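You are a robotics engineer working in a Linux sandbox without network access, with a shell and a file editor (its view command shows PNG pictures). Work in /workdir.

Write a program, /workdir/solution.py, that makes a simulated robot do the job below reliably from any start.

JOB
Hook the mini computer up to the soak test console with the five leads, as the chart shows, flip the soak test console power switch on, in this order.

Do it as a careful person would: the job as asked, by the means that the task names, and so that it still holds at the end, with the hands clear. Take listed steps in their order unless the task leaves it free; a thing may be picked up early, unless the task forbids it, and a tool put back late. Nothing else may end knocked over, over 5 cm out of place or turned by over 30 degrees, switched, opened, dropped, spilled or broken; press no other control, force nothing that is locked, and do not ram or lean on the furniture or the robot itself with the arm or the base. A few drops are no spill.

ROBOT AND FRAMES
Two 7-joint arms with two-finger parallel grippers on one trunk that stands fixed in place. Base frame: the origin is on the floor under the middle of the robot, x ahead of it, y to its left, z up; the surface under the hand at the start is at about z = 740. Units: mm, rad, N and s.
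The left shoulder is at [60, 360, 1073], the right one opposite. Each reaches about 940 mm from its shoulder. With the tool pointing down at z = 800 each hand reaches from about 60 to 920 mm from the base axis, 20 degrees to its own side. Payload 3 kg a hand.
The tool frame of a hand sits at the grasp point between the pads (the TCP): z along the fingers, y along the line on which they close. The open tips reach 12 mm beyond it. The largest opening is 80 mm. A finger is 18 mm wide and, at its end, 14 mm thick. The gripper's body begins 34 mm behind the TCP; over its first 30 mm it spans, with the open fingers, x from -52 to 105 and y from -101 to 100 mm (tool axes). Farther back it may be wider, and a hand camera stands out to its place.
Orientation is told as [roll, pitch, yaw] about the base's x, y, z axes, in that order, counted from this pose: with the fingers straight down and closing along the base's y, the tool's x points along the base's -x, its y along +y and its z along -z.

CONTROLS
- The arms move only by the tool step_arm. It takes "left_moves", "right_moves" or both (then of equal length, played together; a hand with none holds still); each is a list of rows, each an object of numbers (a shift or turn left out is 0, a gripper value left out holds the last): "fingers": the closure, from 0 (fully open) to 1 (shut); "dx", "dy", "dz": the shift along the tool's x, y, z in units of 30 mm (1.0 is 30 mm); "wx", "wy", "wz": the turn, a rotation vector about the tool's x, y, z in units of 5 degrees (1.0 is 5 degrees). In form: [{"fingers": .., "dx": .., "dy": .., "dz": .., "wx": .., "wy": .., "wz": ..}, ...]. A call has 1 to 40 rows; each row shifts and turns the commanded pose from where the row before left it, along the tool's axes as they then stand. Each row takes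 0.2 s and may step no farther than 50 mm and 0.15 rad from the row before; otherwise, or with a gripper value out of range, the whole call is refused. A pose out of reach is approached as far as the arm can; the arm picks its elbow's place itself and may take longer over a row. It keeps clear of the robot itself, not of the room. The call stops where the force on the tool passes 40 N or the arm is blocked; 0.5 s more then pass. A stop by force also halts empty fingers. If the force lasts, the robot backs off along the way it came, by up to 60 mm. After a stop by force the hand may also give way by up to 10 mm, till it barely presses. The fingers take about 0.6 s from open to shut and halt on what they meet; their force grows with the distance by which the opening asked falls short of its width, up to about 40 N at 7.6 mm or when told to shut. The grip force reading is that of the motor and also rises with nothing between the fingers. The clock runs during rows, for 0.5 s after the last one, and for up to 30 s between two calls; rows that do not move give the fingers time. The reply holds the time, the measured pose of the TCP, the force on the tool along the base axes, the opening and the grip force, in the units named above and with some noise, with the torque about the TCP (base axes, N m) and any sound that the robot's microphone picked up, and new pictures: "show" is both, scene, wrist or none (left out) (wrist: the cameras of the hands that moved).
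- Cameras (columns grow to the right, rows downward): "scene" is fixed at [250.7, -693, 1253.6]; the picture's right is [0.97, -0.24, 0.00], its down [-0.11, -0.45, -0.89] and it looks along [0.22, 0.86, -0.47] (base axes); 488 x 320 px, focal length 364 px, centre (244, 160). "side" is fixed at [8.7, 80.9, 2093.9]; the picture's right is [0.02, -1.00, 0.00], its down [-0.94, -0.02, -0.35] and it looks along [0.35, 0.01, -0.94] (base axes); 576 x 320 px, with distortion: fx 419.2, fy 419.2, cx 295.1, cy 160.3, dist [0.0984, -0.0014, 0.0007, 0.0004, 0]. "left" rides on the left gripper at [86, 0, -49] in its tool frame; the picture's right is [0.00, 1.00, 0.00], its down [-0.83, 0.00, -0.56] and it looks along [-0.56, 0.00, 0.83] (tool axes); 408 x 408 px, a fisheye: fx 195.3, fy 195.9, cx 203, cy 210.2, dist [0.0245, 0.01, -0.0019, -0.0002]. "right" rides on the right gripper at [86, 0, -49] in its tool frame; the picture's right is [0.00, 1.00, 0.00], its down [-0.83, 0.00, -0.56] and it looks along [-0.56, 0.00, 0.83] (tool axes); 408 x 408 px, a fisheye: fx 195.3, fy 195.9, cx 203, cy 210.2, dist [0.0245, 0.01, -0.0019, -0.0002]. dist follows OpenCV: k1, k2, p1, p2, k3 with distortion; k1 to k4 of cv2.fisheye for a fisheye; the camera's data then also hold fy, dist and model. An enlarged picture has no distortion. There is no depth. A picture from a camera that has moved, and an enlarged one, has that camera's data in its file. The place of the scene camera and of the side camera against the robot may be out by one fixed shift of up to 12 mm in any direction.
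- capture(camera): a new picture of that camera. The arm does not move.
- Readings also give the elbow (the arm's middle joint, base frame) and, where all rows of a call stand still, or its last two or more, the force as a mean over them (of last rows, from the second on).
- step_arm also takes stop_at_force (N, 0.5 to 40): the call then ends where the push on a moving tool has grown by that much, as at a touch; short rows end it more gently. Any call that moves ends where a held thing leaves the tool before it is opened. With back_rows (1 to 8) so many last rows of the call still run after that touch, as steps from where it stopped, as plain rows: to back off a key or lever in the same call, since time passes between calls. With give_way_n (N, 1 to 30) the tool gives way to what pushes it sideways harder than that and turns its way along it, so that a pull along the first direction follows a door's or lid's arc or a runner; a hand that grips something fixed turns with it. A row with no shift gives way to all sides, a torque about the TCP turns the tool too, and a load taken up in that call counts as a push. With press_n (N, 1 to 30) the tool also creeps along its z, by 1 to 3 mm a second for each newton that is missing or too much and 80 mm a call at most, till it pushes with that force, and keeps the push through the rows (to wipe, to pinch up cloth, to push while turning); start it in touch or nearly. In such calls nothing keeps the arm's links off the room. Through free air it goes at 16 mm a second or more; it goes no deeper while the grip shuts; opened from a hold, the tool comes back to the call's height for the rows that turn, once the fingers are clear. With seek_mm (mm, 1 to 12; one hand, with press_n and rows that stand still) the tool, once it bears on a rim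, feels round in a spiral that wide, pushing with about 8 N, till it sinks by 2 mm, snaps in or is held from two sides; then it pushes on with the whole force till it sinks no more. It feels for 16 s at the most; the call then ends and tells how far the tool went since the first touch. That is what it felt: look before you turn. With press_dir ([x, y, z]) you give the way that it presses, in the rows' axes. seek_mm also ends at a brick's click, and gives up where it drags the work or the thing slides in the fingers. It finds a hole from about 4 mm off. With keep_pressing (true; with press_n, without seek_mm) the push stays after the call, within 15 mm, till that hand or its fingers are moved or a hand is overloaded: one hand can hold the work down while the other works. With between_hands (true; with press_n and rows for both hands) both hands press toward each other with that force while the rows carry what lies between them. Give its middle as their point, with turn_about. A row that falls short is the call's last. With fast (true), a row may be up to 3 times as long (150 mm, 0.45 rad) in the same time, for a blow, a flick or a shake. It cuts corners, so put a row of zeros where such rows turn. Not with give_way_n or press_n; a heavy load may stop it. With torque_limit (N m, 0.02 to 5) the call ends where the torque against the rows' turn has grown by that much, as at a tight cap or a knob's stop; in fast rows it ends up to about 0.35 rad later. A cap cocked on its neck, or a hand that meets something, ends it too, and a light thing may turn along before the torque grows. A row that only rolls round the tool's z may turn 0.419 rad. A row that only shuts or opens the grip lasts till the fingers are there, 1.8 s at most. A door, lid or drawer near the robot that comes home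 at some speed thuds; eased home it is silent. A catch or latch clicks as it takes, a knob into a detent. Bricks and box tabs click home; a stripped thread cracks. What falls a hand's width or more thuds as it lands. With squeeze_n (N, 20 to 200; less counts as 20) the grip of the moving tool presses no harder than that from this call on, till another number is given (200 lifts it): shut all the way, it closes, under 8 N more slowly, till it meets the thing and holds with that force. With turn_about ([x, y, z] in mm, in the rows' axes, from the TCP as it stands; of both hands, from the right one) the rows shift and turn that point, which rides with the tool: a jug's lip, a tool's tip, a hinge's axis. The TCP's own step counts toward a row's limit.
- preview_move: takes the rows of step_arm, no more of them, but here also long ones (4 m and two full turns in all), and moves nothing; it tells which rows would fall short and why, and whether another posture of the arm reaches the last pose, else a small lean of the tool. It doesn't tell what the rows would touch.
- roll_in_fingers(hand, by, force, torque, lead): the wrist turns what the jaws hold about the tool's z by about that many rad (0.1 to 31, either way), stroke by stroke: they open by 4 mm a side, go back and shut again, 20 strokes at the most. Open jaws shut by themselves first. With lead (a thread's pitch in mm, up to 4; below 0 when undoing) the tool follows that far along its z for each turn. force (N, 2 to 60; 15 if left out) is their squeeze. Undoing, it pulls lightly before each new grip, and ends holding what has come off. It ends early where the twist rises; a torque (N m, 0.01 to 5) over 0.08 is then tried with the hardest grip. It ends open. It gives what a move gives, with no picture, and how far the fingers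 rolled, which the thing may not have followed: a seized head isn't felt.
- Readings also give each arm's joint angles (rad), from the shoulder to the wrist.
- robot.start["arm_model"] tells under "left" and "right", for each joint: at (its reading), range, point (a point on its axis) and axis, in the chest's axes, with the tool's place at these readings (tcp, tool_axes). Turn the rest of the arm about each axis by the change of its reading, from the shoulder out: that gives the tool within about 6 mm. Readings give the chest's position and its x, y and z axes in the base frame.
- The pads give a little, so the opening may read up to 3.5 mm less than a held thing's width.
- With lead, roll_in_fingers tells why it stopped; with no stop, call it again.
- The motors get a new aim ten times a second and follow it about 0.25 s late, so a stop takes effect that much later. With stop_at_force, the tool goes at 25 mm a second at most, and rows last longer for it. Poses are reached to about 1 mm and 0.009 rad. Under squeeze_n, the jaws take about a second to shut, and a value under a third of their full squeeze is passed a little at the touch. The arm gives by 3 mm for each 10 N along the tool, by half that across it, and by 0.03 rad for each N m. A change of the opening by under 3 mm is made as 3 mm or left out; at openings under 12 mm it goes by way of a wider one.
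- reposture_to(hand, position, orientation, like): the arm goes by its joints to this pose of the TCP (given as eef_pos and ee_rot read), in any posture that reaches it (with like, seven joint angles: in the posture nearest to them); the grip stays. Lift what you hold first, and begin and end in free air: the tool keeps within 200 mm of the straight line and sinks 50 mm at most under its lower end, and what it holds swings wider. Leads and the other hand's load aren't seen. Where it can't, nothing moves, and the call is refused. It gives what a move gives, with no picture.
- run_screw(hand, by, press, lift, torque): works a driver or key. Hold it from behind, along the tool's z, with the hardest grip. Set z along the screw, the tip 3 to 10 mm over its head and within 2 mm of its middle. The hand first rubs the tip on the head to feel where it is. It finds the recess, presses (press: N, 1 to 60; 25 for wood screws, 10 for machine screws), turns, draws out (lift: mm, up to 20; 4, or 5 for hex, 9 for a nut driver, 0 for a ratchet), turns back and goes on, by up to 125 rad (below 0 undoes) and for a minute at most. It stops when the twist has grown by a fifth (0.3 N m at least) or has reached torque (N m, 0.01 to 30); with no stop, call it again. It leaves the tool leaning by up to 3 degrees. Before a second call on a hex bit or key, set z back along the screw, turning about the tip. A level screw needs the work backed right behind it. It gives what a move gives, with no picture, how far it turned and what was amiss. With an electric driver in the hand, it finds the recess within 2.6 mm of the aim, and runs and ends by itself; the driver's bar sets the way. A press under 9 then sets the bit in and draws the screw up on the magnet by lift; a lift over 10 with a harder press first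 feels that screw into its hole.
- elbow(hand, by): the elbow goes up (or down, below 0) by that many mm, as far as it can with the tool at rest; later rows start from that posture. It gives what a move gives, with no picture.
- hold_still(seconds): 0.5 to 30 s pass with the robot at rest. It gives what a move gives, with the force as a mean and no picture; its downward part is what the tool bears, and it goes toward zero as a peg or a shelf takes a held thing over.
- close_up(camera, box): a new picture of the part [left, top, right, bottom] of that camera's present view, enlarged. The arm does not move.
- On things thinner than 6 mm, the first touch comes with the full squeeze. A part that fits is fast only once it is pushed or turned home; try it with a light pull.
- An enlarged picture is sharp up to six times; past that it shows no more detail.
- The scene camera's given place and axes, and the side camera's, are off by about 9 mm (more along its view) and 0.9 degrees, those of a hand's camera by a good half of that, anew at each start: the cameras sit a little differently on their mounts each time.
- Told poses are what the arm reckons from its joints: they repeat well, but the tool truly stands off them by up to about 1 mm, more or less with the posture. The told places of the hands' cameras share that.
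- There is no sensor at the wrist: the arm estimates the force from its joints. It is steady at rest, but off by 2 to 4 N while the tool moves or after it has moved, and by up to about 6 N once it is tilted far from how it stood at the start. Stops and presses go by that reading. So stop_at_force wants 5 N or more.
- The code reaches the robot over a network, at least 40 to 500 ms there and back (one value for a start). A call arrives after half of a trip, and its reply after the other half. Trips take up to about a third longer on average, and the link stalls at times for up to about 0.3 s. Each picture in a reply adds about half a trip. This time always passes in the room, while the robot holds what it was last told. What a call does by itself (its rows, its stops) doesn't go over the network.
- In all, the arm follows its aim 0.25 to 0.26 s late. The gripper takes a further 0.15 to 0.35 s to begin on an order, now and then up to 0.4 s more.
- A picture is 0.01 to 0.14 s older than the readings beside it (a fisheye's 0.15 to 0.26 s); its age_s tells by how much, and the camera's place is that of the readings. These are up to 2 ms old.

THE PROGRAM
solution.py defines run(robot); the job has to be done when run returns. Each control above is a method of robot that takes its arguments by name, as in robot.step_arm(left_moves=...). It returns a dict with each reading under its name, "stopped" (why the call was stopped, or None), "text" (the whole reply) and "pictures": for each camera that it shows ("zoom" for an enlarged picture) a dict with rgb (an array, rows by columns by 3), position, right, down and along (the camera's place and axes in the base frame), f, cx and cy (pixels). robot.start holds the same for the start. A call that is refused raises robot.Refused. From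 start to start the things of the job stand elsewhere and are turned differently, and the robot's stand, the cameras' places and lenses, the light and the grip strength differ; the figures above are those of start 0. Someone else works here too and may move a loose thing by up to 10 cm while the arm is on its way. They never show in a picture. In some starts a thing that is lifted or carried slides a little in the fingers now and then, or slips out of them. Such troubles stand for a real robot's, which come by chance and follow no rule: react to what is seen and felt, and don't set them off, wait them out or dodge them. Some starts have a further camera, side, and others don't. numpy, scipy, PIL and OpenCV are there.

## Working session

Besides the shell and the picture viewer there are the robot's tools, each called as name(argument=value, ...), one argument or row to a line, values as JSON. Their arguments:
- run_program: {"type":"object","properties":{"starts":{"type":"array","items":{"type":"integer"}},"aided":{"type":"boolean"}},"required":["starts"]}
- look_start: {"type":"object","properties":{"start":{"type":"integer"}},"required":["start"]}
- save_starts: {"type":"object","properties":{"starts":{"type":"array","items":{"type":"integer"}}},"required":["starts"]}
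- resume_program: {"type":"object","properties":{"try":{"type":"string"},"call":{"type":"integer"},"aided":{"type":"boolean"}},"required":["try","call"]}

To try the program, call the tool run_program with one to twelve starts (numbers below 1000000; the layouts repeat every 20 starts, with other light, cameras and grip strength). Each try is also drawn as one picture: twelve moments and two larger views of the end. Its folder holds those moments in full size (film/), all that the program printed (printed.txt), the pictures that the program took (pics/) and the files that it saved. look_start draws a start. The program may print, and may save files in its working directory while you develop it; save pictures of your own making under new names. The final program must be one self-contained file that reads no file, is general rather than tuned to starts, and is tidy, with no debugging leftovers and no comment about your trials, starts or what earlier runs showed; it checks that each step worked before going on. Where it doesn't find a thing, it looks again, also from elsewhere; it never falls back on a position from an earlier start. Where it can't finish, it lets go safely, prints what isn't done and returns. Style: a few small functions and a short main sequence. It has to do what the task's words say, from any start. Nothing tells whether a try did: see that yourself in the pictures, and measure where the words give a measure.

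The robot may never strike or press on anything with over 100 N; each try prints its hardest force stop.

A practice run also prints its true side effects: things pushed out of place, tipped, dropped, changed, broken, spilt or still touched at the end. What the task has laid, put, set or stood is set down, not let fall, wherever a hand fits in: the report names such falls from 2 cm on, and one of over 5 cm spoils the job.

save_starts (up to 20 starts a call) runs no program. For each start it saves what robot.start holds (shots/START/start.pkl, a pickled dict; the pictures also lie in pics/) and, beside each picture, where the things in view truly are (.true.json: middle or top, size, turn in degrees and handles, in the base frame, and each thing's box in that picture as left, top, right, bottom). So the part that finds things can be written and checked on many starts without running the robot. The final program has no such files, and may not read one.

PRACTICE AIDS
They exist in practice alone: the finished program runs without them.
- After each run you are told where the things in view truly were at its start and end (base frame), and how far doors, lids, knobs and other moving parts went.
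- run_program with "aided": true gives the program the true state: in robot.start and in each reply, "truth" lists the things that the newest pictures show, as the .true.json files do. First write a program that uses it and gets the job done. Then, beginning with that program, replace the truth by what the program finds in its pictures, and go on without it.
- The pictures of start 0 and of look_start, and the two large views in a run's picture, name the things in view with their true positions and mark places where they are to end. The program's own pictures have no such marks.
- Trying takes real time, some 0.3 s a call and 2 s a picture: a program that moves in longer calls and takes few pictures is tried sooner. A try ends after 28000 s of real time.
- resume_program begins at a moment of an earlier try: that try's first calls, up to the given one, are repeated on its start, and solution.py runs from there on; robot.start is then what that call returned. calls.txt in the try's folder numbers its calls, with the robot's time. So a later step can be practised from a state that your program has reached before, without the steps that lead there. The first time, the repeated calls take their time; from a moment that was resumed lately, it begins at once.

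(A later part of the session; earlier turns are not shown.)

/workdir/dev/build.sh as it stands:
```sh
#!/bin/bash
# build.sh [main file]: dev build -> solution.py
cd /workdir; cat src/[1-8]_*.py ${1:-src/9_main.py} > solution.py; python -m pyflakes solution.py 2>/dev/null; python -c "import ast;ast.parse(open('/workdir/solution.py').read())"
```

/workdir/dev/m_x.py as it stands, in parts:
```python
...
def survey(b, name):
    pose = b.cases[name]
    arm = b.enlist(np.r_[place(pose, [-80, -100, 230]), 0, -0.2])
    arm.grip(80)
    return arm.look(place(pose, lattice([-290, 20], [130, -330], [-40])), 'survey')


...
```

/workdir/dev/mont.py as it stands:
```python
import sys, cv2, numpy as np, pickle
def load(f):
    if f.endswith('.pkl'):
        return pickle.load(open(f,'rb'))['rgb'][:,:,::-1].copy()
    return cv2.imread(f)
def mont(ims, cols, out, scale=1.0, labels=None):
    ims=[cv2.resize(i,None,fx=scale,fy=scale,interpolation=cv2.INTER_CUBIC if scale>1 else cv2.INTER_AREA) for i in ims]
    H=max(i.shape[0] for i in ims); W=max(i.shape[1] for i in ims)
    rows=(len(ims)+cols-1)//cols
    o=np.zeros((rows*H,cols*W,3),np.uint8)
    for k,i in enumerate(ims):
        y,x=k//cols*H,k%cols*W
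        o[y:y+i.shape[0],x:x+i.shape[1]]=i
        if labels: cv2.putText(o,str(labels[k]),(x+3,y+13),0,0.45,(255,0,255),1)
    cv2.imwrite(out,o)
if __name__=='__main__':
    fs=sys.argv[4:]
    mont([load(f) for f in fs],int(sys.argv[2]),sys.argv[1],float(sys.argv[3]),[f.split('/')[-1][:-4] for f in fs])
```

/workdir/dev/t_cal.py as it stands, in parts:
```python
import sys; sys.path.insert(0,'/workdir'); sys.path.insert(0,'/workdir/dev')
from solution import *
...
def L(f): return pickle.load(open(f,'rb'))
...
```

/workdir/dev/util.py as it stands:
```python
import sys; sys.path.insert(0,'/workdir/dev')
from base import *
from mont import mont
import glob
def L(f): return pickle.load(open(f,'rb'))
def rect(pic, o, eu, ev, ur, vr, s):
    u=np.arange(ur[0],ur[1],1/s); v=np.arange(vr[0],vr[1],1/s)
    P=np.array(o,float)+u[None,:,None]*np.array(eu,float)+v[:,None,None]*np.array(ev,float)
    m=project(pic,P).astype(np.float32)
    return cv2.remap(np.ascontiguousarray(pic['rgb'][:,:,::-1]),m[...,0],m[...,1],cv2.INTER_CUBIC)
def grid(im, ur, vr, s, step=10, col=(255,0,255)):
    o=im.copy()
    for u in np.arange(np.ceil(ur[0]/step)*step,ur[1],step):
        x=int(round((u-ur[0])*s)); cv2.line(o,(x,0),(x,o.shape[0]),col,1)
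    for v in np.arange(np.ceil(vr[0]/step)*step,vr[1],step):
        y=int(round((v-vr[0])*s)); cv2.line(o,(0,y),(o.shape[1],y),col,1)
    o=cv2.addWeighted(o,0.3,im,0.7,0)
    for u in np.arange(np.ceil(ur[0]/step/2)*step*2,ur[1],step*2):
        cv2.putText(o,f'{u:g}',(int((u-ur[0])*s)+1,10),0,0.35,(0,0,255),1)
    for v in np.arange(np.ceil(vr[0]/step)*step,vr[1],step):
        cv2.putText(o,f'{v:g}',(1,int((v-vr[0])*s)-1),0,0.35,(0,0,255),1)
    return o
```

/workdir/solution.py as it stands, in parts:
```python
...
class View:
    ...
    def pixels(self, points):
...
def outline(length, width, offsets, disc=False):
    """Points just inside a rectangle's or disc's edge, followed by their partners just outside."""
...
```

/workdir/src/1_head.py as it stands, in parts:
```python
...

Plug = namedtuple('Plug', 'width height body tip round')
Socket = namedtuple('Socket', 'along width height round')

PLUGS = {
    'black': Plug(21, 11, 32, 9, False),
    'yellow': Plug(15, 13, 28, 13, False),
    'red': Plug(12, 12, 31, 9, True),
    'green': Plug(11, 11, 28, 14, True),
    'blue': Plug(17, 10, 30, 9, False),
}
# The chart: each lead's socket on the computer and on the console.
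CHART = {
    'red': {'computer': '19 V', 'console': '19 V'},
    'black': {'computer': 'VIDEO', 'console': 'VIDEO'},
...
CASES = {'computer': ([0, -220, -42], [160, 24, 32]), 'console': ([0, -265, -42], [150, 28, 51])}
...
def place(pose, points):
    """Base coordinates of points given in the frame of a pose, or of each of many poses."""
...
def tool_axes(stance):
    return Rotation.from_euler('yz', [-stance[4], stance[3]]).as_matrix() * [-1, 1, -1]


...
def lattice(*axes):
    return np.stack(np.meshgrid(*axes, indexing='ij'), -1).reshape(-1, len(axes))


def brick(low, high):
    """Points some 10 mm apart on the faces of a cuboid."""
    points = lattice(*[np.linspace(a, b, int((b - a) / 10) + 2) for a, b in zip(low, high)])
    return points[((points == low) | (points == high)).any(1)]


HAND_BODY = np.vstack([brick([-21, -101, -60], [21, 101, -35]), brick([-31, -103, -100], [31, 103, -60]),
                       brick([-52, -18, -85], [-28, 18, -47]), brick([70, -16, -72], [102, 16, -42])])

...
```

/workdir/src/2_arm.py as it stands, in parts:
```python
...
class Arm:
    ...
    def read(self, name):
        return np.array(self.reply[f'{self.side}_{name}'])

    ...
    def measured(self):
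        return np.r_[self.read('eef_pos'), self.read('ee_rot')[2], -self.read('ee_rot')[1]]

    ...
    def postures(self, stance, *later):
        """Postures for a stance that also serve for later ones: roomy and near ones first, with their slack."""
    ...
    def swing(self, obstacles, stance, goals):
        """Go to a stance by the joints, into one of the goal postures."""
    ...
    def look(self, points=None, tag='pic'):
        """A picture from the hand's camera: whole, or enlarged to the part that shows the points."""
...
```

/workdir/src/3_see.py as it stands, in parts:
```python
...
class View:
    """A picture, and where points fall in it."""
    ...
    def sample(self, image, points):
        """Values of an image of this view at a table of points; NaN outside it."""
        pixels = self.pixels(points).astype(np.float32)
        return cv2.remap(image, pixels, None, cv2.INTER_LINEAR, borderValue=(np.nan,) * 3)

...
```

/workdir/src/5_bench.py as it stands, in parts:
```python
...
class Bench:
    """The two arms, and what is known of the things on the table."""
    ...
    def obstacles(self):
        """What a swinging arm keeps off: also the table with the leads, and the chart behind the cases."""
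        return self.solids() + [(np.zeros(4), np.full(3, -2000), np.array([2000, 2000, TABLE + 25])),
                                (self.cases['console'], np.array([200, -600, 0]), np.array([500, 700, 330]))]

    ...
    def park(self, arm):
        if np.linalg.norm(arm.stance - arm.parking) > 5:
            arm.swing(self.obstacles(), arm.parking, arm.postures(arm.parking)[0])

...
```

```bash
cd /workdir; cat dev/t_lay.py; ls v; tail -30 solution.py; cat dev/lg.sh; cat dev/stats.py
```

```text
from t_cal import *
ims=[]
for s in range(20):
    st=L(f'shots/{s}/start.pkl')
    vl,vr=[View(st['pictures'][k],np.zeros(6)) for k in ('left','right')]
    c=spot_console(vr)[0]
    lo,hi=(c[0]-260,c[1]-400),(c[0]+30,c[1]+420)
    a,_=plan_of(vl,743,lo,hi,0.46); b,P=plan_of(vr,743,lo,hi,0.46)
    im=np.nan_to_num(np.where((P[...,1]>c[1]+20)[...,None],a,b))[::-1,::-1,::-1].astype(np.uint8).copy()
    r=int(len(im)-1-(260-112)*0.46); im[r,::6]=(255,0,255)
    ims.append(im)
mont(ims,4,'v/a.png',1,list(range(20)))
a.png
scene0.png
scene1.png
side0.png
side1.png
        b.seated.add((colour, name))
    arm.slide(shifted(arm.stance, 0.2 * arm.read('contact_force')[0]))
    arm.grip(w + 5)
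    arm.travel(shifted(arm.stance, up=30), shifted(arm.stance, -10, up=60))


def attempt(f, *a):
    try:
        f(*a)
    except Trouble as t:
        log('TROUBLE', t)


def run(robot):
    try:
        main(robot)
    except Exception as t:
        import traceback
        log(traceback.format_exc())
        print(repr(t))


def main(robot):
    b = setup(robot)
    left, right = b.arms
    st = np.array([450., 150, 900, 0, 0]); left.swing(b.obstacles(), st, left.postures(st)[0])
    st = np.array([400., -130, 960, np.pi / 2, 0.85])
    right.swing(b.obstacles(), st, right.postures(st)[0])
    pickle.dump(left.measured(), open('other.dat', 'wb'))
    right.look(left.stance[:3] + lattice([-80, 120], [0], [-170, 20]) @ tool_axes(left.stance).T, 'side')
R=${1:-$(ls -d /workdir/runs/* | tail -1)}; grep -v '^ left\|^ right' $R/log.txt | sed 's/  */ /g; s/ q \[[^]]*\]//; s/ T \[[^]]*\]//; s/stopped in row . (\w* hand): the force on the tool/S/; s/ by as much as was asked; the c//; s/ \[\]$//' | cut -c1-${2:-230}
from util import *
import json
ims=[]
OUT={}
for s in range(20):
    T={}
    for c in ['side','scene','left','right']:
        for t in json.load(open(f'shots/{s}/pics/000_{c}.true.json'))['things']: T[(t['name'],tuple(t['centre']))]=t
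    sw=[t for t in T.values() if 'switch' in t['name']][0]
    p=L(f'shots/{s}/start.pkl')['pictures']['left']
    im=rect(p,[0,0,814],[1,0,0],[0,1,0],(350,850),(-100,600),1)
    g=cv2.cvtColor(im,cv2.COLOR_BGR2GRAY)
    m=(g<0.55*np.percentile(g,70)).astype(np.uint8)
    m=cv2.morphologyEx(cv2.morphologyEx(m,cv2.MORPH_OPEN,np.ones((15,15))),cv2.MORPH_CLOSE,np.ones((3,3)))
    best=(-1e9,)
    for a in np.arange(-12,12.1,1):
        k=np.zeros((300,220),np.float32)
        cv2.fillPoly(k,[np.int32(cv2.boxPoints(((110,150),(180,264),a)))],-1); cv2.fillPoly(k,[np.int32(cv2.boxPoints(((110,150),(160,244),a)))],1)
        r=cv2.filter2D(m.astype(np.float32)-0.3,-1,k); _,v,_,loc=cv2.minMaxLoc(r)
        if v>best[0]: best=(v,loc,a)
    pc=np.array([best[1][0]+350,best[1][1]-100]); a=np.radians(best[2])
    ax=np.array(sw['axis'][:2]); n=np.array([ax[1],-ax[0]]); c=np.array(sw['centre'][:2])
    o=f'{s:2d} sw {c} pc-sw {pc-c} {best[2]:4.0f} |'
    for col in ['black','yellow','red','green','blue']:
        pl=sorted([t['centre'] for t in T.values() if t['name'].startswith(col) and 'plug' in t['name']],key=lambda c:-c[1])
        l,r=np.array(pl[0][:2]),np.array(pl[-1][:2])
        n2=np.array([np.cos(a),np.sin(a)]); u2=np.array([-n2[1],n2[0]])
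        o+=f' {col[:3]} {(pc-l)@n2-80:4.0f}{(l-pc)@u2-122:5.0f},{(c-r)@n-28:4.0f}{(c-r)@ax-57:5.0f} |'
    print(o)
```

View /workdir/start0/pics/000_scene.png

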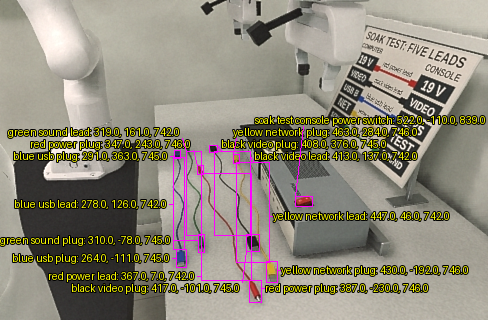

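```bash
cd /workdir; python dev/t_lay.py; python dev/stats.py
```

```text
 0 sw [ 522. -110.] pc-sw [ 48. 342.]   -1 | bla   84   19,  77  -62 | yel   28  -72,  61   29 | red  143 -115, 102   68 | gre  165   42, 185  -81 | blu  201    4, 230  -46 |
 1 sw [ 566. -127.] pc-sw [ 46. 391.]    7 | bla   26   31,  69 -113 | yel   85  -40,  92  -36 | red  101 -107, 202   19 | gre  127   49, 182 -122 | blu  164   84, 221 -157 |
 2 sw [ 520. -177.] pc-sw [ 49. 380.]    0 | bla   58  -37,  31  -52 | yel   85 -127,  54   35 | red  121  -34, 118  -56 | gre  192   59, 187 -152 | blu  193  -77, 214  -18 |
 3 sw [606.  -8.] pc-sw [ 55. 403.]    3 | bla   43  -50,  35  -46 | yel   61 -136, 145   24 | red  124 -165,  47   63 | gre  156  -90, 103   -4 | blu  201 -112, 205   27 |
 4 sw [662. -68.] pc-sw [ 55. 390.]   -2 | bla   45    5,  21 -107 | yel   89  -27,  86  -65 | red   72  -92,  53   -8 | gre  178    9, 175 -102 | blu  225 -113, 181   14 |
 5 sw [ 620. -162.] pc-sw [ 24. 396.]   -1 | bla   28    5, 146 -110 | yel   45 -138,  46   23 | red   78  -58, 114  -38 | gre  154  -35, 183  -55 | blu  197  -36, 226  -56 |
 6 sw [ 600. -183.] pc-sw [ 75. 375.]    0 | bla   42    9,  39  -84 | yel   98 -101, 142   14 | red  152 -129,  61   42 | gre  179  -91, 174   20 | blu  242  -84, 207   12 |
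 7 sw [504. -59.] pc-sw [ 50. 346.]   -1 | bla   36   -6,  60  -47 | yel   11 -106, -10   43 | red   81   -3, 108  -50 | gre   54   89,  92 -145 | blu  193  -42, 217   -6 |
 8 sw [ 521. -113.] pc-sw [ 31. 385.]    0 | bla   25  -28,  47  -58 | yel   63 -130, 158   37 | red  121   12, 120 -100 | gre  151  -18, 176  -64 | blu  209    6, 220  -91 |
 9 sw [ 602. -126.] pc-sw [ 55. 399.]    4 | bla   32  -12,  38  -78 | yel   95 -147,  66   65 | red  214  -91, 205   26 | gre  136 -105, 171   32 | blu   80   43, 109 -125 |
10 sw [ 505. -116.] pc-sw [ 63. 404.]   -5 | bla   60   -9,  45 -104 | yel   95 -166, 104   49 | red  144  -71,  84  -55 | gre  100  -14, 167 -111 | blu  213 -166, 168   45 |
11 sw [606. -68.] pc-sw [ 50. 411.]    7 | bla   26  -26,  50  -72 | yel   67  -94,  74   -4 | red   57   28, 116 -124 | gre  221 -100, 184   25 | blu  179  -10, 168  -83 |
12 sw [527. -70.] pc-sw [ 38. 419.]    2 | bla   63  -67, 176  -63 | yel   91 -159,  68   42 | red  128 -129, 238    0 | gre  198 -135, 149   12 | blu  148  -17, 193 -117 |
13 sw [ 520. -231.] pc-sw [ 40. 405.]    4 | bla   76    4,  24 -114 | yel   91 -116,  95   22 | red  118  -97,  48   -9 | gre  168  -93, 220   -1 | blu  216   -6, 169 -104 |
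14 sw [627. -67.] pc-sw [ 27. 417.]    5 | bla   49   -8,  58  -99 | yel  133 -138, 149   40 | red   94   16, 133 -118 | gre  123   36, 213 -138 | blu  195 -135, 209   40 |
15 sw [ 632. -125.] pc-sw [ 28. 412.]    1 | bla   81  -27,  77  -89 | yel   88 -115, 185  -15 | red  130  -46, 144  -72 | gre  119   60,  42 -186 | blu  188  -42, 249  -70 |
16 sw [ 519. -155.] pc-sw [ 59. 380.]   -1 | bla   40  -74,  41  -12 | yel   92 -163,  89   77 | red  140  -86, 118   -3 | gre  131   -8, 164  -81 | blu  230  -83, 176  -10 |
17 sw [ 525. -167.] pc-sw [ 34. 388.]   -3 | bla   45  -94, 130  -20 | yel   72 -164, 165   48 | red  146 -145,  62   14 | gre  101   72, 163 -183 | blu  199 -125, 241    4 |
18 sw [ 573. -120.] pc-sw [ 56. 390.]   -1 | bla   55   -1,  61  -99 | yel   85  -94,  89   -9 | red  198 -110, 126  -12 | gre  120   55, 188 -172 | blu  205  -77, 227  -41 |
19 sw [ 613. -153.] pc-sw [ 56. 389.]   -4 | bla   44   -5,  68  -90 | yel   99  -96,  61   -3 | red  130 -203,  70   94 | gre  179 -147, 168   51 | blu  235  -69, 207  -32 |
```

View /workdir/v/a.png

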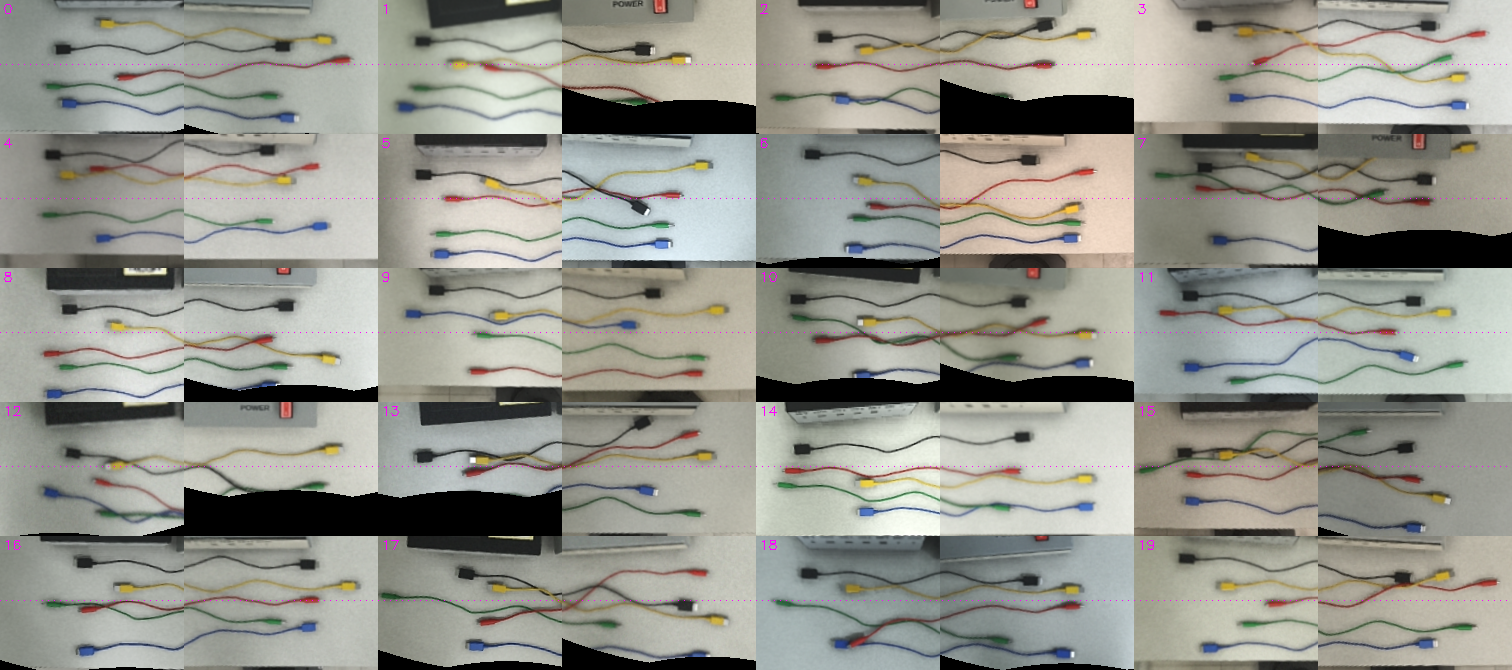

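run_program(
  starts=[8],
)

```text
start 8: the program ran to its end; ended at 32 s after 25 calls; force stops 0; side effects: none; picture: runs/021_start8/film.png
truly, at the start (base frame, mm): red power lead middle [354.0, 169.0, 743.0]; red power plug middle [351.0, 406.0, 746.0], turned 3.0 degrees; red power plug middle [374.0, -67.0, 746.0], turned -171.0 degrees; black video lead middle [446.0, 128.0, 742.0]; black video plug middle [447.0, 366.0, 745.0], turned 0.0 degrees; black video plug middle [446.0, -111.0, 745.0], turned 180.0 degrees; blue usb lead middle [269.0, 163.0, 742.0]; blue usb plug middle [263.0, 400.0, 745.0], turned 1.0 degrees; blue usb plug middle [274.0, -74.0, 745.0], turned -179.0 degrees; yellow network lead middle [372.0, 31.0, 742.0]; yellow network plug middle [409.0, 264.0, 746.0], turned -9.0 degrees; yellow network plug middle [333.0, -203.0, 746.0], turned 168.0 degrees; green sound lead middle [319.0, 137.0, 742.0]; green sound plug middle [321.0, 376.0, 745.0], turned -1.0 degrees; green sound plug middle [317.0, -102.0, 745.0], turned 179.0 degrees; soak test console power switch middle [521.0, -113.0, 839.0], turned to -0.0 degrees (shut 0.0, open 26.0)
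truly, at the end (base frame, mm): red power lead middle [354.0, 169.0, 743.0]; red power plug middle [351.0, 406.0, 746.0], turned 3.0 degrees; red power plug middle [374.0, -67.0, 746.0], turned -171.0 degrees; black video lead middle [446.0, 128.0, 742.0]; black video plug middle [447.0, 366.0, 745.0], turned 0.0 degrees; black video plug middle [446.0, -111.0, 745.0], turned 180.0 degrees; blue usb lead middle [269.0, 163.0, 742.0]; blue usb plug middle [263.0, 400.0, 745.0], turned 1.0 degrees; blue usb plug middle [274.0, -74.0, 745.0], turned -179.0 degrees; yellow network lead middle [372.0, 31.0, 742.0]; yellow network plug middle [409.0, 264.0, 746.0], turned -9.0 degrees; yellow network plug middle [333.0, -203.0, 746.0], turned 168.0 degrees; green sound lead middle [319.0, 137.0, 742.0]; green sound plug middle [321.0, 376.0, 745.0], turned -1.0 degrees; green sound plug middle [317.0, -102.0, 745.0], turned 179.0 degrees; soak test console power switch middle [521.0, -113.0, 839.0], turned to -0.0 degrees (shut 0.0, open 26.0)
truly, parts that move: soak test console power switch turns from 0 (shut) to 26 (open) degrees: -0 at the start, -0 to -0 on the way, -0 at the end
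Trouble('the left arm refused a move: it found no way there; nothing moved')
```

```bash
cd /workdir; tail -14 runs/021_start8/log.txt | cut -c1-250
```

```text
    ~~~~^^^^^^^
  File "solution.py", line 678, in main
    st = np.array([450., 150, 900, 0, 0]); left.swing(b.obstacles(), st, left.postures(st)[0])
                                           ~~~~~~~~~~^^^^^^^^^^^^^^^^^^^^^^^^^^^^^^^^^^^^^^^^^
  File "solution.py", line 268, in swing
    self.reposture(stance[:3], tool_axes(stance), way[-1])
    ~~~~~~~~~~~~~~^^^^^^^^^^^^^^^^^^^^^^^^^^^^^^^^^^^^^^^^
  File "solution.py", line 199, in reposture
    stopped = self.call(self.robot.reposture_to, hand=self.side, position=position.tolist(), like=joints.tolist(),
                        orientation=Rotation.from_matrix(axes * [-1, 1, -1]).as_euler('xyz').tolist())
  File "solution.py", line 146, in call
    raise Trouble(f'the {self.side} arm refused a move: {refusal}') from refusal
<run_path>.Trouble: the left arm refused a move: it found no way there; nothing moved
```

```bash
cd /workdir; cat > /tmp/m.py <<'E'


def main(robot):
    b = Bench(robot)
    left, right = b.arms
    b.park(right)
    st = np.array([470., 230, 900, 0, 0]); left.swing(b.obstacles(), st, left.postures(st)[0])
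    st = np.array([440., -120, 960, np.pi / 2, 0.85])
    right.swing(b.obstacles(), st, right.postures(st)[0])
    pickle.dump(left.measured(), open('other.dat', 'wb'))
    right.look(left.stance[:3] + lattice([-80, 120], [0], [-170, 20]) @ tool_axes(left.stance).T, 'side')
E
cat dev/m_common.py /tmp/m.py > dev/m_x.py; dev/build.sh dev/m_x.py
```

```text
(no output)
```

run_program(
  starts=[8],
  aided=true,
)

```text
start 8: the program ran to its end; ended at 13 s after 8 calls; force stops 0; side effects: none; picture: runs/022_start8/film.png
truly, at the start (base frame, mm): red power lead middle [354.0, 169.0, 743.0]; red power plug middle [351.0, 406.0, 746.0], turned 3.0 degrees; red power plug middle [374.0, -67.0, 746.0], turned -171.0 degrees; black video lead middle [446.0, 128.0, 742.0]; black video plug middle [447.0, 366.0, 745.0], turned 0.0 degrees; black video plug middle [446.0, -111.0, 745.0], turned 180.0 degrees; blue usb lead middle [269.0, 163.0, 742.0]; blue usb plug middle [263.0, 400.0, 745.0], turned 1.0 degrees; blue usb plug middle [274.0, -74.0, 745.0], turned -179.0 degrees; yellow network lead middle [372.0, 31.0, 742.0]; yellow network plug middle [409.0, 264.0, 746.0], turned -9.0 degrees; yellow network plug middle [333.0, -203.0, 746.0], turned 168.0 degrees; green sound lead middle [319.0, 137.0, 742.0]; green sound plug middle [321.0, 376.0, 745.0], turned -1.0 degrees; green sound plug middle [317.0, -102.0, 745.0], turned 179.0 degrees; soak test console power switch middle [521.0, -113.0, 839.0], turned to -0.0 degrees (shut 0.0, open 26.0)
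truly, at the end (base frame, mm): red power lead middle [354.0, 169.0, 743.0]; red power plug middle [351.0, 406.0, 746.0], turned 3.0 degrees; red power plug middle [374.0, -67.0, 746.0], turned -171.0 degrees; black video lead middle [446.0, 128.0, 742.0]; black video plug middle [447.0, 366.0, 745.0], turned 0.0 degrees; black video plug middle [446.0, -111.0, 745.0], turned 180.0 degrees; blue usb lead middle [269.0, 163.0, 742.0]; blue usb plug middle [263.0, 400.0, 745.0], turned 1.0 degrees; blue usb plug middle [274.0, -74.0, 745.0], turned -179.0 degrees; yellow network lead middle [372.0, 31.0, 742.0]; yellow network plug middle [409.0, 264.0, 746.0], turned -9.0 degrees; yellow network plug middle [333.0, -203.0, 746.0], turned 168.0 degrees; green sound lead middle [319.0, 137.0, 742.0]; green sound plug middle [321.0, 376.0, 745.0], turned -1.0 degrees; green sound plug middle [317.0, -102.0, 745.0], turned 179.0 degrees; soak test console power switch middle [521.0, -113.0, 839.0], turned to -0.0 degrees (shut 0.0, open 26.0)
truly, parts that move: soak test console power switch turns from 0 (shut) to 26 (open) degrees: -0 at the start, -0 to -0 on the way, -0 at the end
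```

```bash
cd /workdir; cat > /tmp/t.py <<'E'
import sys; sys.path.insert(0,'/workdir/dev')
from t_cal import *
d='runs/022_start8'
p=L(glob.glob(d+'/*side.pkl')[0]); st=L(d+'/other.dat'); v=View(p,np.zeros(6))
xs=np.arange(-80,140,1/3); zs=np.arange(-190,30,1/3)
G=lattice(zs,[0],xs)[:,::-1].reshape(len(zs),len(xs),3)
im=np.nan_to_num(v.sample(v.rgb,st[:3]+G@tool_axes(st).T))[...,::-1].astype(np.uint8).copy()
for x in range(-80,140,20):
    cv2.line(im,((x+80)*3,0),((x+80)*3,999),(255,0,255),1); cv2.putText(im,str(x),((x+80)*3+2,10),0,0.35,(0,0,255))
for z in range(-180,30,20):
    cv2.line(im,(0,(z+190)*3),(999,(z+190)*3),(255,0,255),1); cv2.putText(im,str(z),(2,(z+190)*3-2),0,0.35,(0,0,255))
cv2.imwrite('v/a.png',im); print(v.position,st)
E
python /tmp/t.py
```

```text
[ 440.  -213.6  927.4] [469.6 229.9 900.2   0.   -0. ]
```

View /workdir/v/a.png

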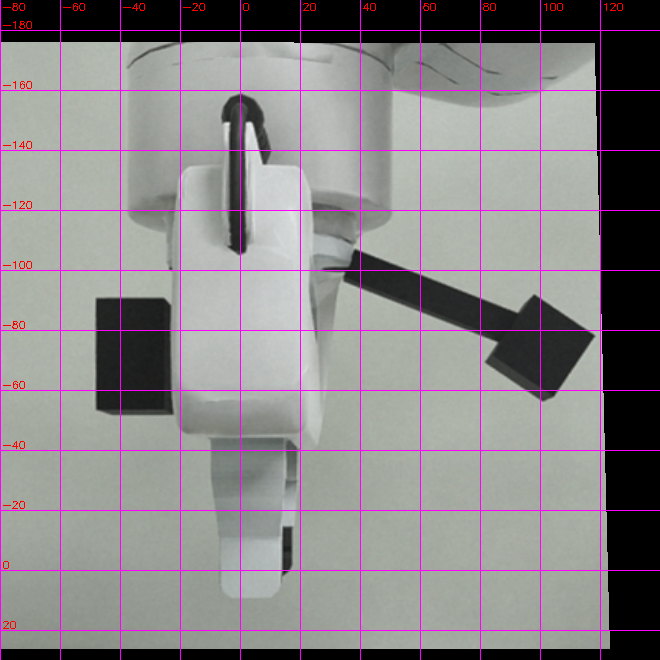

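```bash
cd /workdir
python - <<'E'
import re
s=open('src/1_head.py').read()
s=s.replace("""brick([-52, -18, -85], [-28, 18, -47]), brick([70, -16, -72], [102, 16, -42])])""","""brick([-52, -18, -85], [-28, 18, -47]), brick([31, -6, -100], [72, 6, -72]),
                       brick([72, -16, -85], [102, 16, -43])])""")
open('src/1_head.py','w').write(s)
E
ls runs/013_start14 runs/020_start8 | head -60; ls runs/*/*survey*.pkl | wc -l; ls runs/*/*hover*.pkl | wc -l; cat dev/mont.py; cat dev/t_col.py; python - <<'E'
import pickle,glob
p=pickle.load(open(sorted(glob.glob('/workdir/runs/020*/*survey.pkl'))[0],'rb'))
print({k:v for k,v in p.items() if k not in('rgb','truth')}); print(p['truth'][:2])
E
```

```text
runs/013_start14:
001_left_pads.pkl
002_right_pads.pkl
003_left_survey.pkl
004_left_panel.pkl
005_left_panel.pkl
006_right_survey.pkl
007_right_panel.pkl
008_right_panel.pkl
calls.txt
film
film.png
log.txt
pics
poses.dat
printed.txt
solution.py

runs/020_start8:
001_left_pads.pkl
002_right_pads.pkl
003_right_panel.pkl
004_right_panel.pkl
005_right_survey.pkl
006_right_survey.pkl
007_left_open.pkl
008_left_shut.pkl
009_left_up.pkl
010_left_down.pkl
011_left_survey.pkl
012_right_open.pkl
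013_right_shut.pkl
014_right_up.pkl
015_right_down.pkl
016_right_survey.pkl
017_right_survey.pkl
018_right_hover_green.pkl
019_right_held_green.pkl
020_right_survey.pkl
021_right_survey.pkl
022_left_hover_blue.pkl
023_left_held_blue.pkl
024_left_survey.pkl
025_left_hover_red.pkl
026_left_held_red.pkl
027_left_survey.pkl
028_left_survey.pkl
calls.txt
film
film.png
log.txt
pics
printed.txt
solution.py
45
4
import sys, cv2, numpy as np, pickle
def load(f):
    if f.endswith('.pkl'):
        return pickle.load(open(f,'rb'))['rgb'][:,:,::-1].copy()
    return cv2.imread(f)
def mont(ims, cols, out, scale=1.0, labels=None):
    ims=[cv2.resize(i,None,fx=scale,fy=scale,interpolation=cv2.INTER_CUBIC if scale>1 else cv2.INTER_AREA) for i in ims]
    H=max(i.shape[0] for i in ims); W=max(i.shape[1] for i in ims)
    rows=(len(ims)+cols-1)//cols
    o=np.zeros((rows*H,cols*W,3),np.uint8)
    for k,i in enumerate(ims):
        y,x=k//cols*H,k%cols*W
        o[y:y+i.shape[0],x:x+i.shape[1]]=i
        if labels: cv2.putText(o,str(labels[k]),(x+3,y+13),0,0.45,(255,0,255),1)
    cv2.imwrite(out,o)
if __name__=='__main__':
    fs=sys.argv[4:]
    mont([load(f) for f in fs],int(sys.argv[2]),sys.argv[1],float(sys.argv[3]),[f.split('/')[-1][:-4] for f in fs])
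from t_cal import *
import json
R={c:[] for c in PLUGS}; W=[]
for s in range(20):
    st=L(f'shots/{s}/start.pkl')
    for k in ('left','right'):
        v=View(st['pictures'][k],np.zeros(6)); px=v.rgb.reshape(-1,3)
        for t in json.load(open(f'shots/{s}/pics/000_{k}.true.json'))['things']:
            if 'plug' not in t['name']: continue
            c=t['name'].split()[0]; P=np.array(t['centre'])+lattice(np.arange(-40,41,2),np.arange(-40,41,2),[3])
            if not v.unhidden(P).all(): continue
            q=v.sample(v.rgb,P[None])[0]; white=np.median(q[q.min(1)>np.percentile(q.min(1),50)],0); W.append(white)
            q=q[np.linalg.norm(P-t['centre'],axis=1)<18]/white; r,g,b=q.T
            e={'red':r-g,'yellow':g-b,'green':g-r,'blue':b-r,'black':-q.max(1)}[c]
            R[c].append(q[np.argsort(-e)[:8]].mean(0))
print(np.percentile(W,[0,50,100],axis=0))
for c in R: print(c,len(R[c]),*np.percentile(R[c],[2,50,98],axis=0))
{'position': array([ 321.6,  271.5, 1075.9]), 'right': array([-7.0e-04,  1.0e+00, -2.3e-03]), 'down': array([0.922 , 0.0016, 0.3872]), 'along': array([ 0.3872, -0.0019, -0.922 ]), 'f': 186.2, 'cx': 197.8, 'cy': 315.5, 'age_s': 0.184, 'eye': array([-5.98      , -9.24453333, -0.684     ,  0.        ,  0.        ,
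        0.        ]), 'stance': array([ 3.96110456e+02,  2.70849744e+02,  1.01148400e+03,  0.00000000e+00,
       -2.00000000e-01]), 'width': array(80.), 'pos': array([ 396.1,  271.4, 1011.4]), 'rot': array([-0.002,  0.199,  0.   ])}
[{'name': 'red power lead', 'centre': [354.0, 169.0, 743.0], 'corners': [[352.0, 384.0, 746.0], [352.0, 384.0, 746.0], [370.0, -44.0, 747.0], [370.0, -44.0, 747.0]], 'top_z': 747.0}, {'name': 'red power plug', 'centre': [351.0, 406.0, 746.0], 'size': [12.0, 12.0, 50.0], 'yaw': 3.0, 'tilt': 90, 'foot_top_z': [740.0, 752.0]}]
```

```bash
cd /workdir; python - <<'E'
s=open('src/1_head.py').read()
a=s.index("Plug = namedtuple"); b=s.index("# The chart:")
s=s[:a]+'''Plug = namedtuple('Plug', 'width height body tip round')
Socket = namedtuple('Socket', 'along width height round')

PLUGS = {
    'black': Plug(21, 11, 32, 9, False),
    'yellow': Plug(15, 13, 28, 13, False),
    'red': Plug(12, 12, 31, 9, True),
    'green': Plug(11, 11, 28, 14, True),
    'blue': Plug(17, 10, 30, 9, False),
}
# Red, green and blue of the leads, as shares of the table's.
HUES = {'yellow': (1.09, 0.93, 0.31), 'red': (0.87, 0.32, 0.31), 'green': (0.15, 0.6, 0.25), 'blue': (0.17, 0.28, 0.7)}
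'''+s[b:]
open('src/1_head.py','w').write(s)
E
cat > src/4_leads.py <<'E'
class Sight:
    """The leads in a view: how much of each one's colour the pixels show."""

    def __init__(self, view, solids):
        self.view = view
        size = len(view.rgb)
        hidden = np.zeros((size, size), np.uint8)
        hidden[max(int(view.picture['cy'] + 0.27 * view.picture['f']), 0):] = 1
        for pose, low, high in solids:
            points = place(pose, brick(low - 3, high + 3))
            points = points[(points - view.position) @ view.axes[:, 2] > 30]
            if len(points):
                cv2.fillConvexPoly(hidden, cv2.convexHull(view.pixels(points).astype(np.int32)), 1)
        rgb = np.where(hidden[..., None], np.median(view.rgb[hidden <= hidden.min()], axis=0), view.rgb)
        table = cv2.resize(cv2.medianBlur(rgb[::4, ::4].astype(np.uint8), 31), (size, size))
        ratio = cv2.GaussianBlur(rgb, (0, 0), 0.6) / (table + 1.0)
        tint = ratio - ratio.mean(2, keepdims=True)
        hues = np.array([hue - np.mean(hue) for hue in HUES.values()])
        strength = np.linalg.norm(hues, axis=1)
        along = tint @ hues.T / strength
        shares = np.clip(along / strength / 0.7 - 0.1, 0, 1) * (along >= along.max(2, keepdims=True))
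        pale = np.clip(2 - 5 * np.linalg.norm(tint, axis=2) / (ratio.mean(2) + 0.15), 0, 1)
        self.shows = dict(zip(HUES, np.moveaxis(shares, 2, 0)), black=np.clip(2 - 2.8 * ratio.max(2), 0, 1) * pale)
        self.shows = {colour: image.astype(np.float32) for colour, image in self.shows.items()}
        self.shows['any'] = np.max(list(self.shows.values()), axis=0)
        self.shows['hidden'] = hidden.astype(np.float32)

    def at(self, colour, points):
        """How much of a colour is seen at a table of points."""
        return np.nan_to_num(self.view.sample(self.shows[colour], points), nan=colour == 'hidden')

    def match(self, colour, poses, rim):
        """How well the plug's body fills its outline at each pose, with a cable behind it and none in front."""
        plug, share = PLUGS[colour], np.linspace(-1, 1, 5)
        body = outline(plug.body, plug.width, rim) - [plug.body / 2, 0]
        body = body[(abs(body[:, 1]) > 5) | (body[:, 0] > -plug.body)] if False else body
        inner, outer = np.split(np.insert(body, 2, 0, axis=1), 2)
        return inner, outer
E
cat src/[1-8]_*.py > solution.py
cat > dev/t_ev.py <<'E'
from t_cal import *
COL={'black':(0,0,0),'yellow':(0,220,255),'red':(0,0,255),'green':(0,170,0),'blue':(255,0,0)}
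def paint(s):
    im=np.full(s.view.rgb.shape,255.0)
    for c,k in COL.items(): im+=s.shows[c][...,None]*(np.array(k)-255.0)
    im[s.shows['hidden']>0]=200
    return np.clip(im,0,255).astype(np.uint8)
if __name__=='__main__':
  ims=[]
  for d in sorted(glob.glob('runs/013_*')):
    poses=L(d+'/poses.dat'); sol=[(p,*np.array(CASES[c])) for c,p in poses.items()]
    f=sorted(glob.glob(d+'/*survey.pkl'))[len(ims)//2%2]
    p=L(f); v=View(p,p['eye']); s=Sight(v,sol)
    ims+=[v.rgb[...,::-1].astype(np.uint8),paint(s)]
  mont(ims[0::2]+ims[1::2],5,'v/a.png',0.75)
E
python dev/t_ev.py
```

```text
(no output)
```

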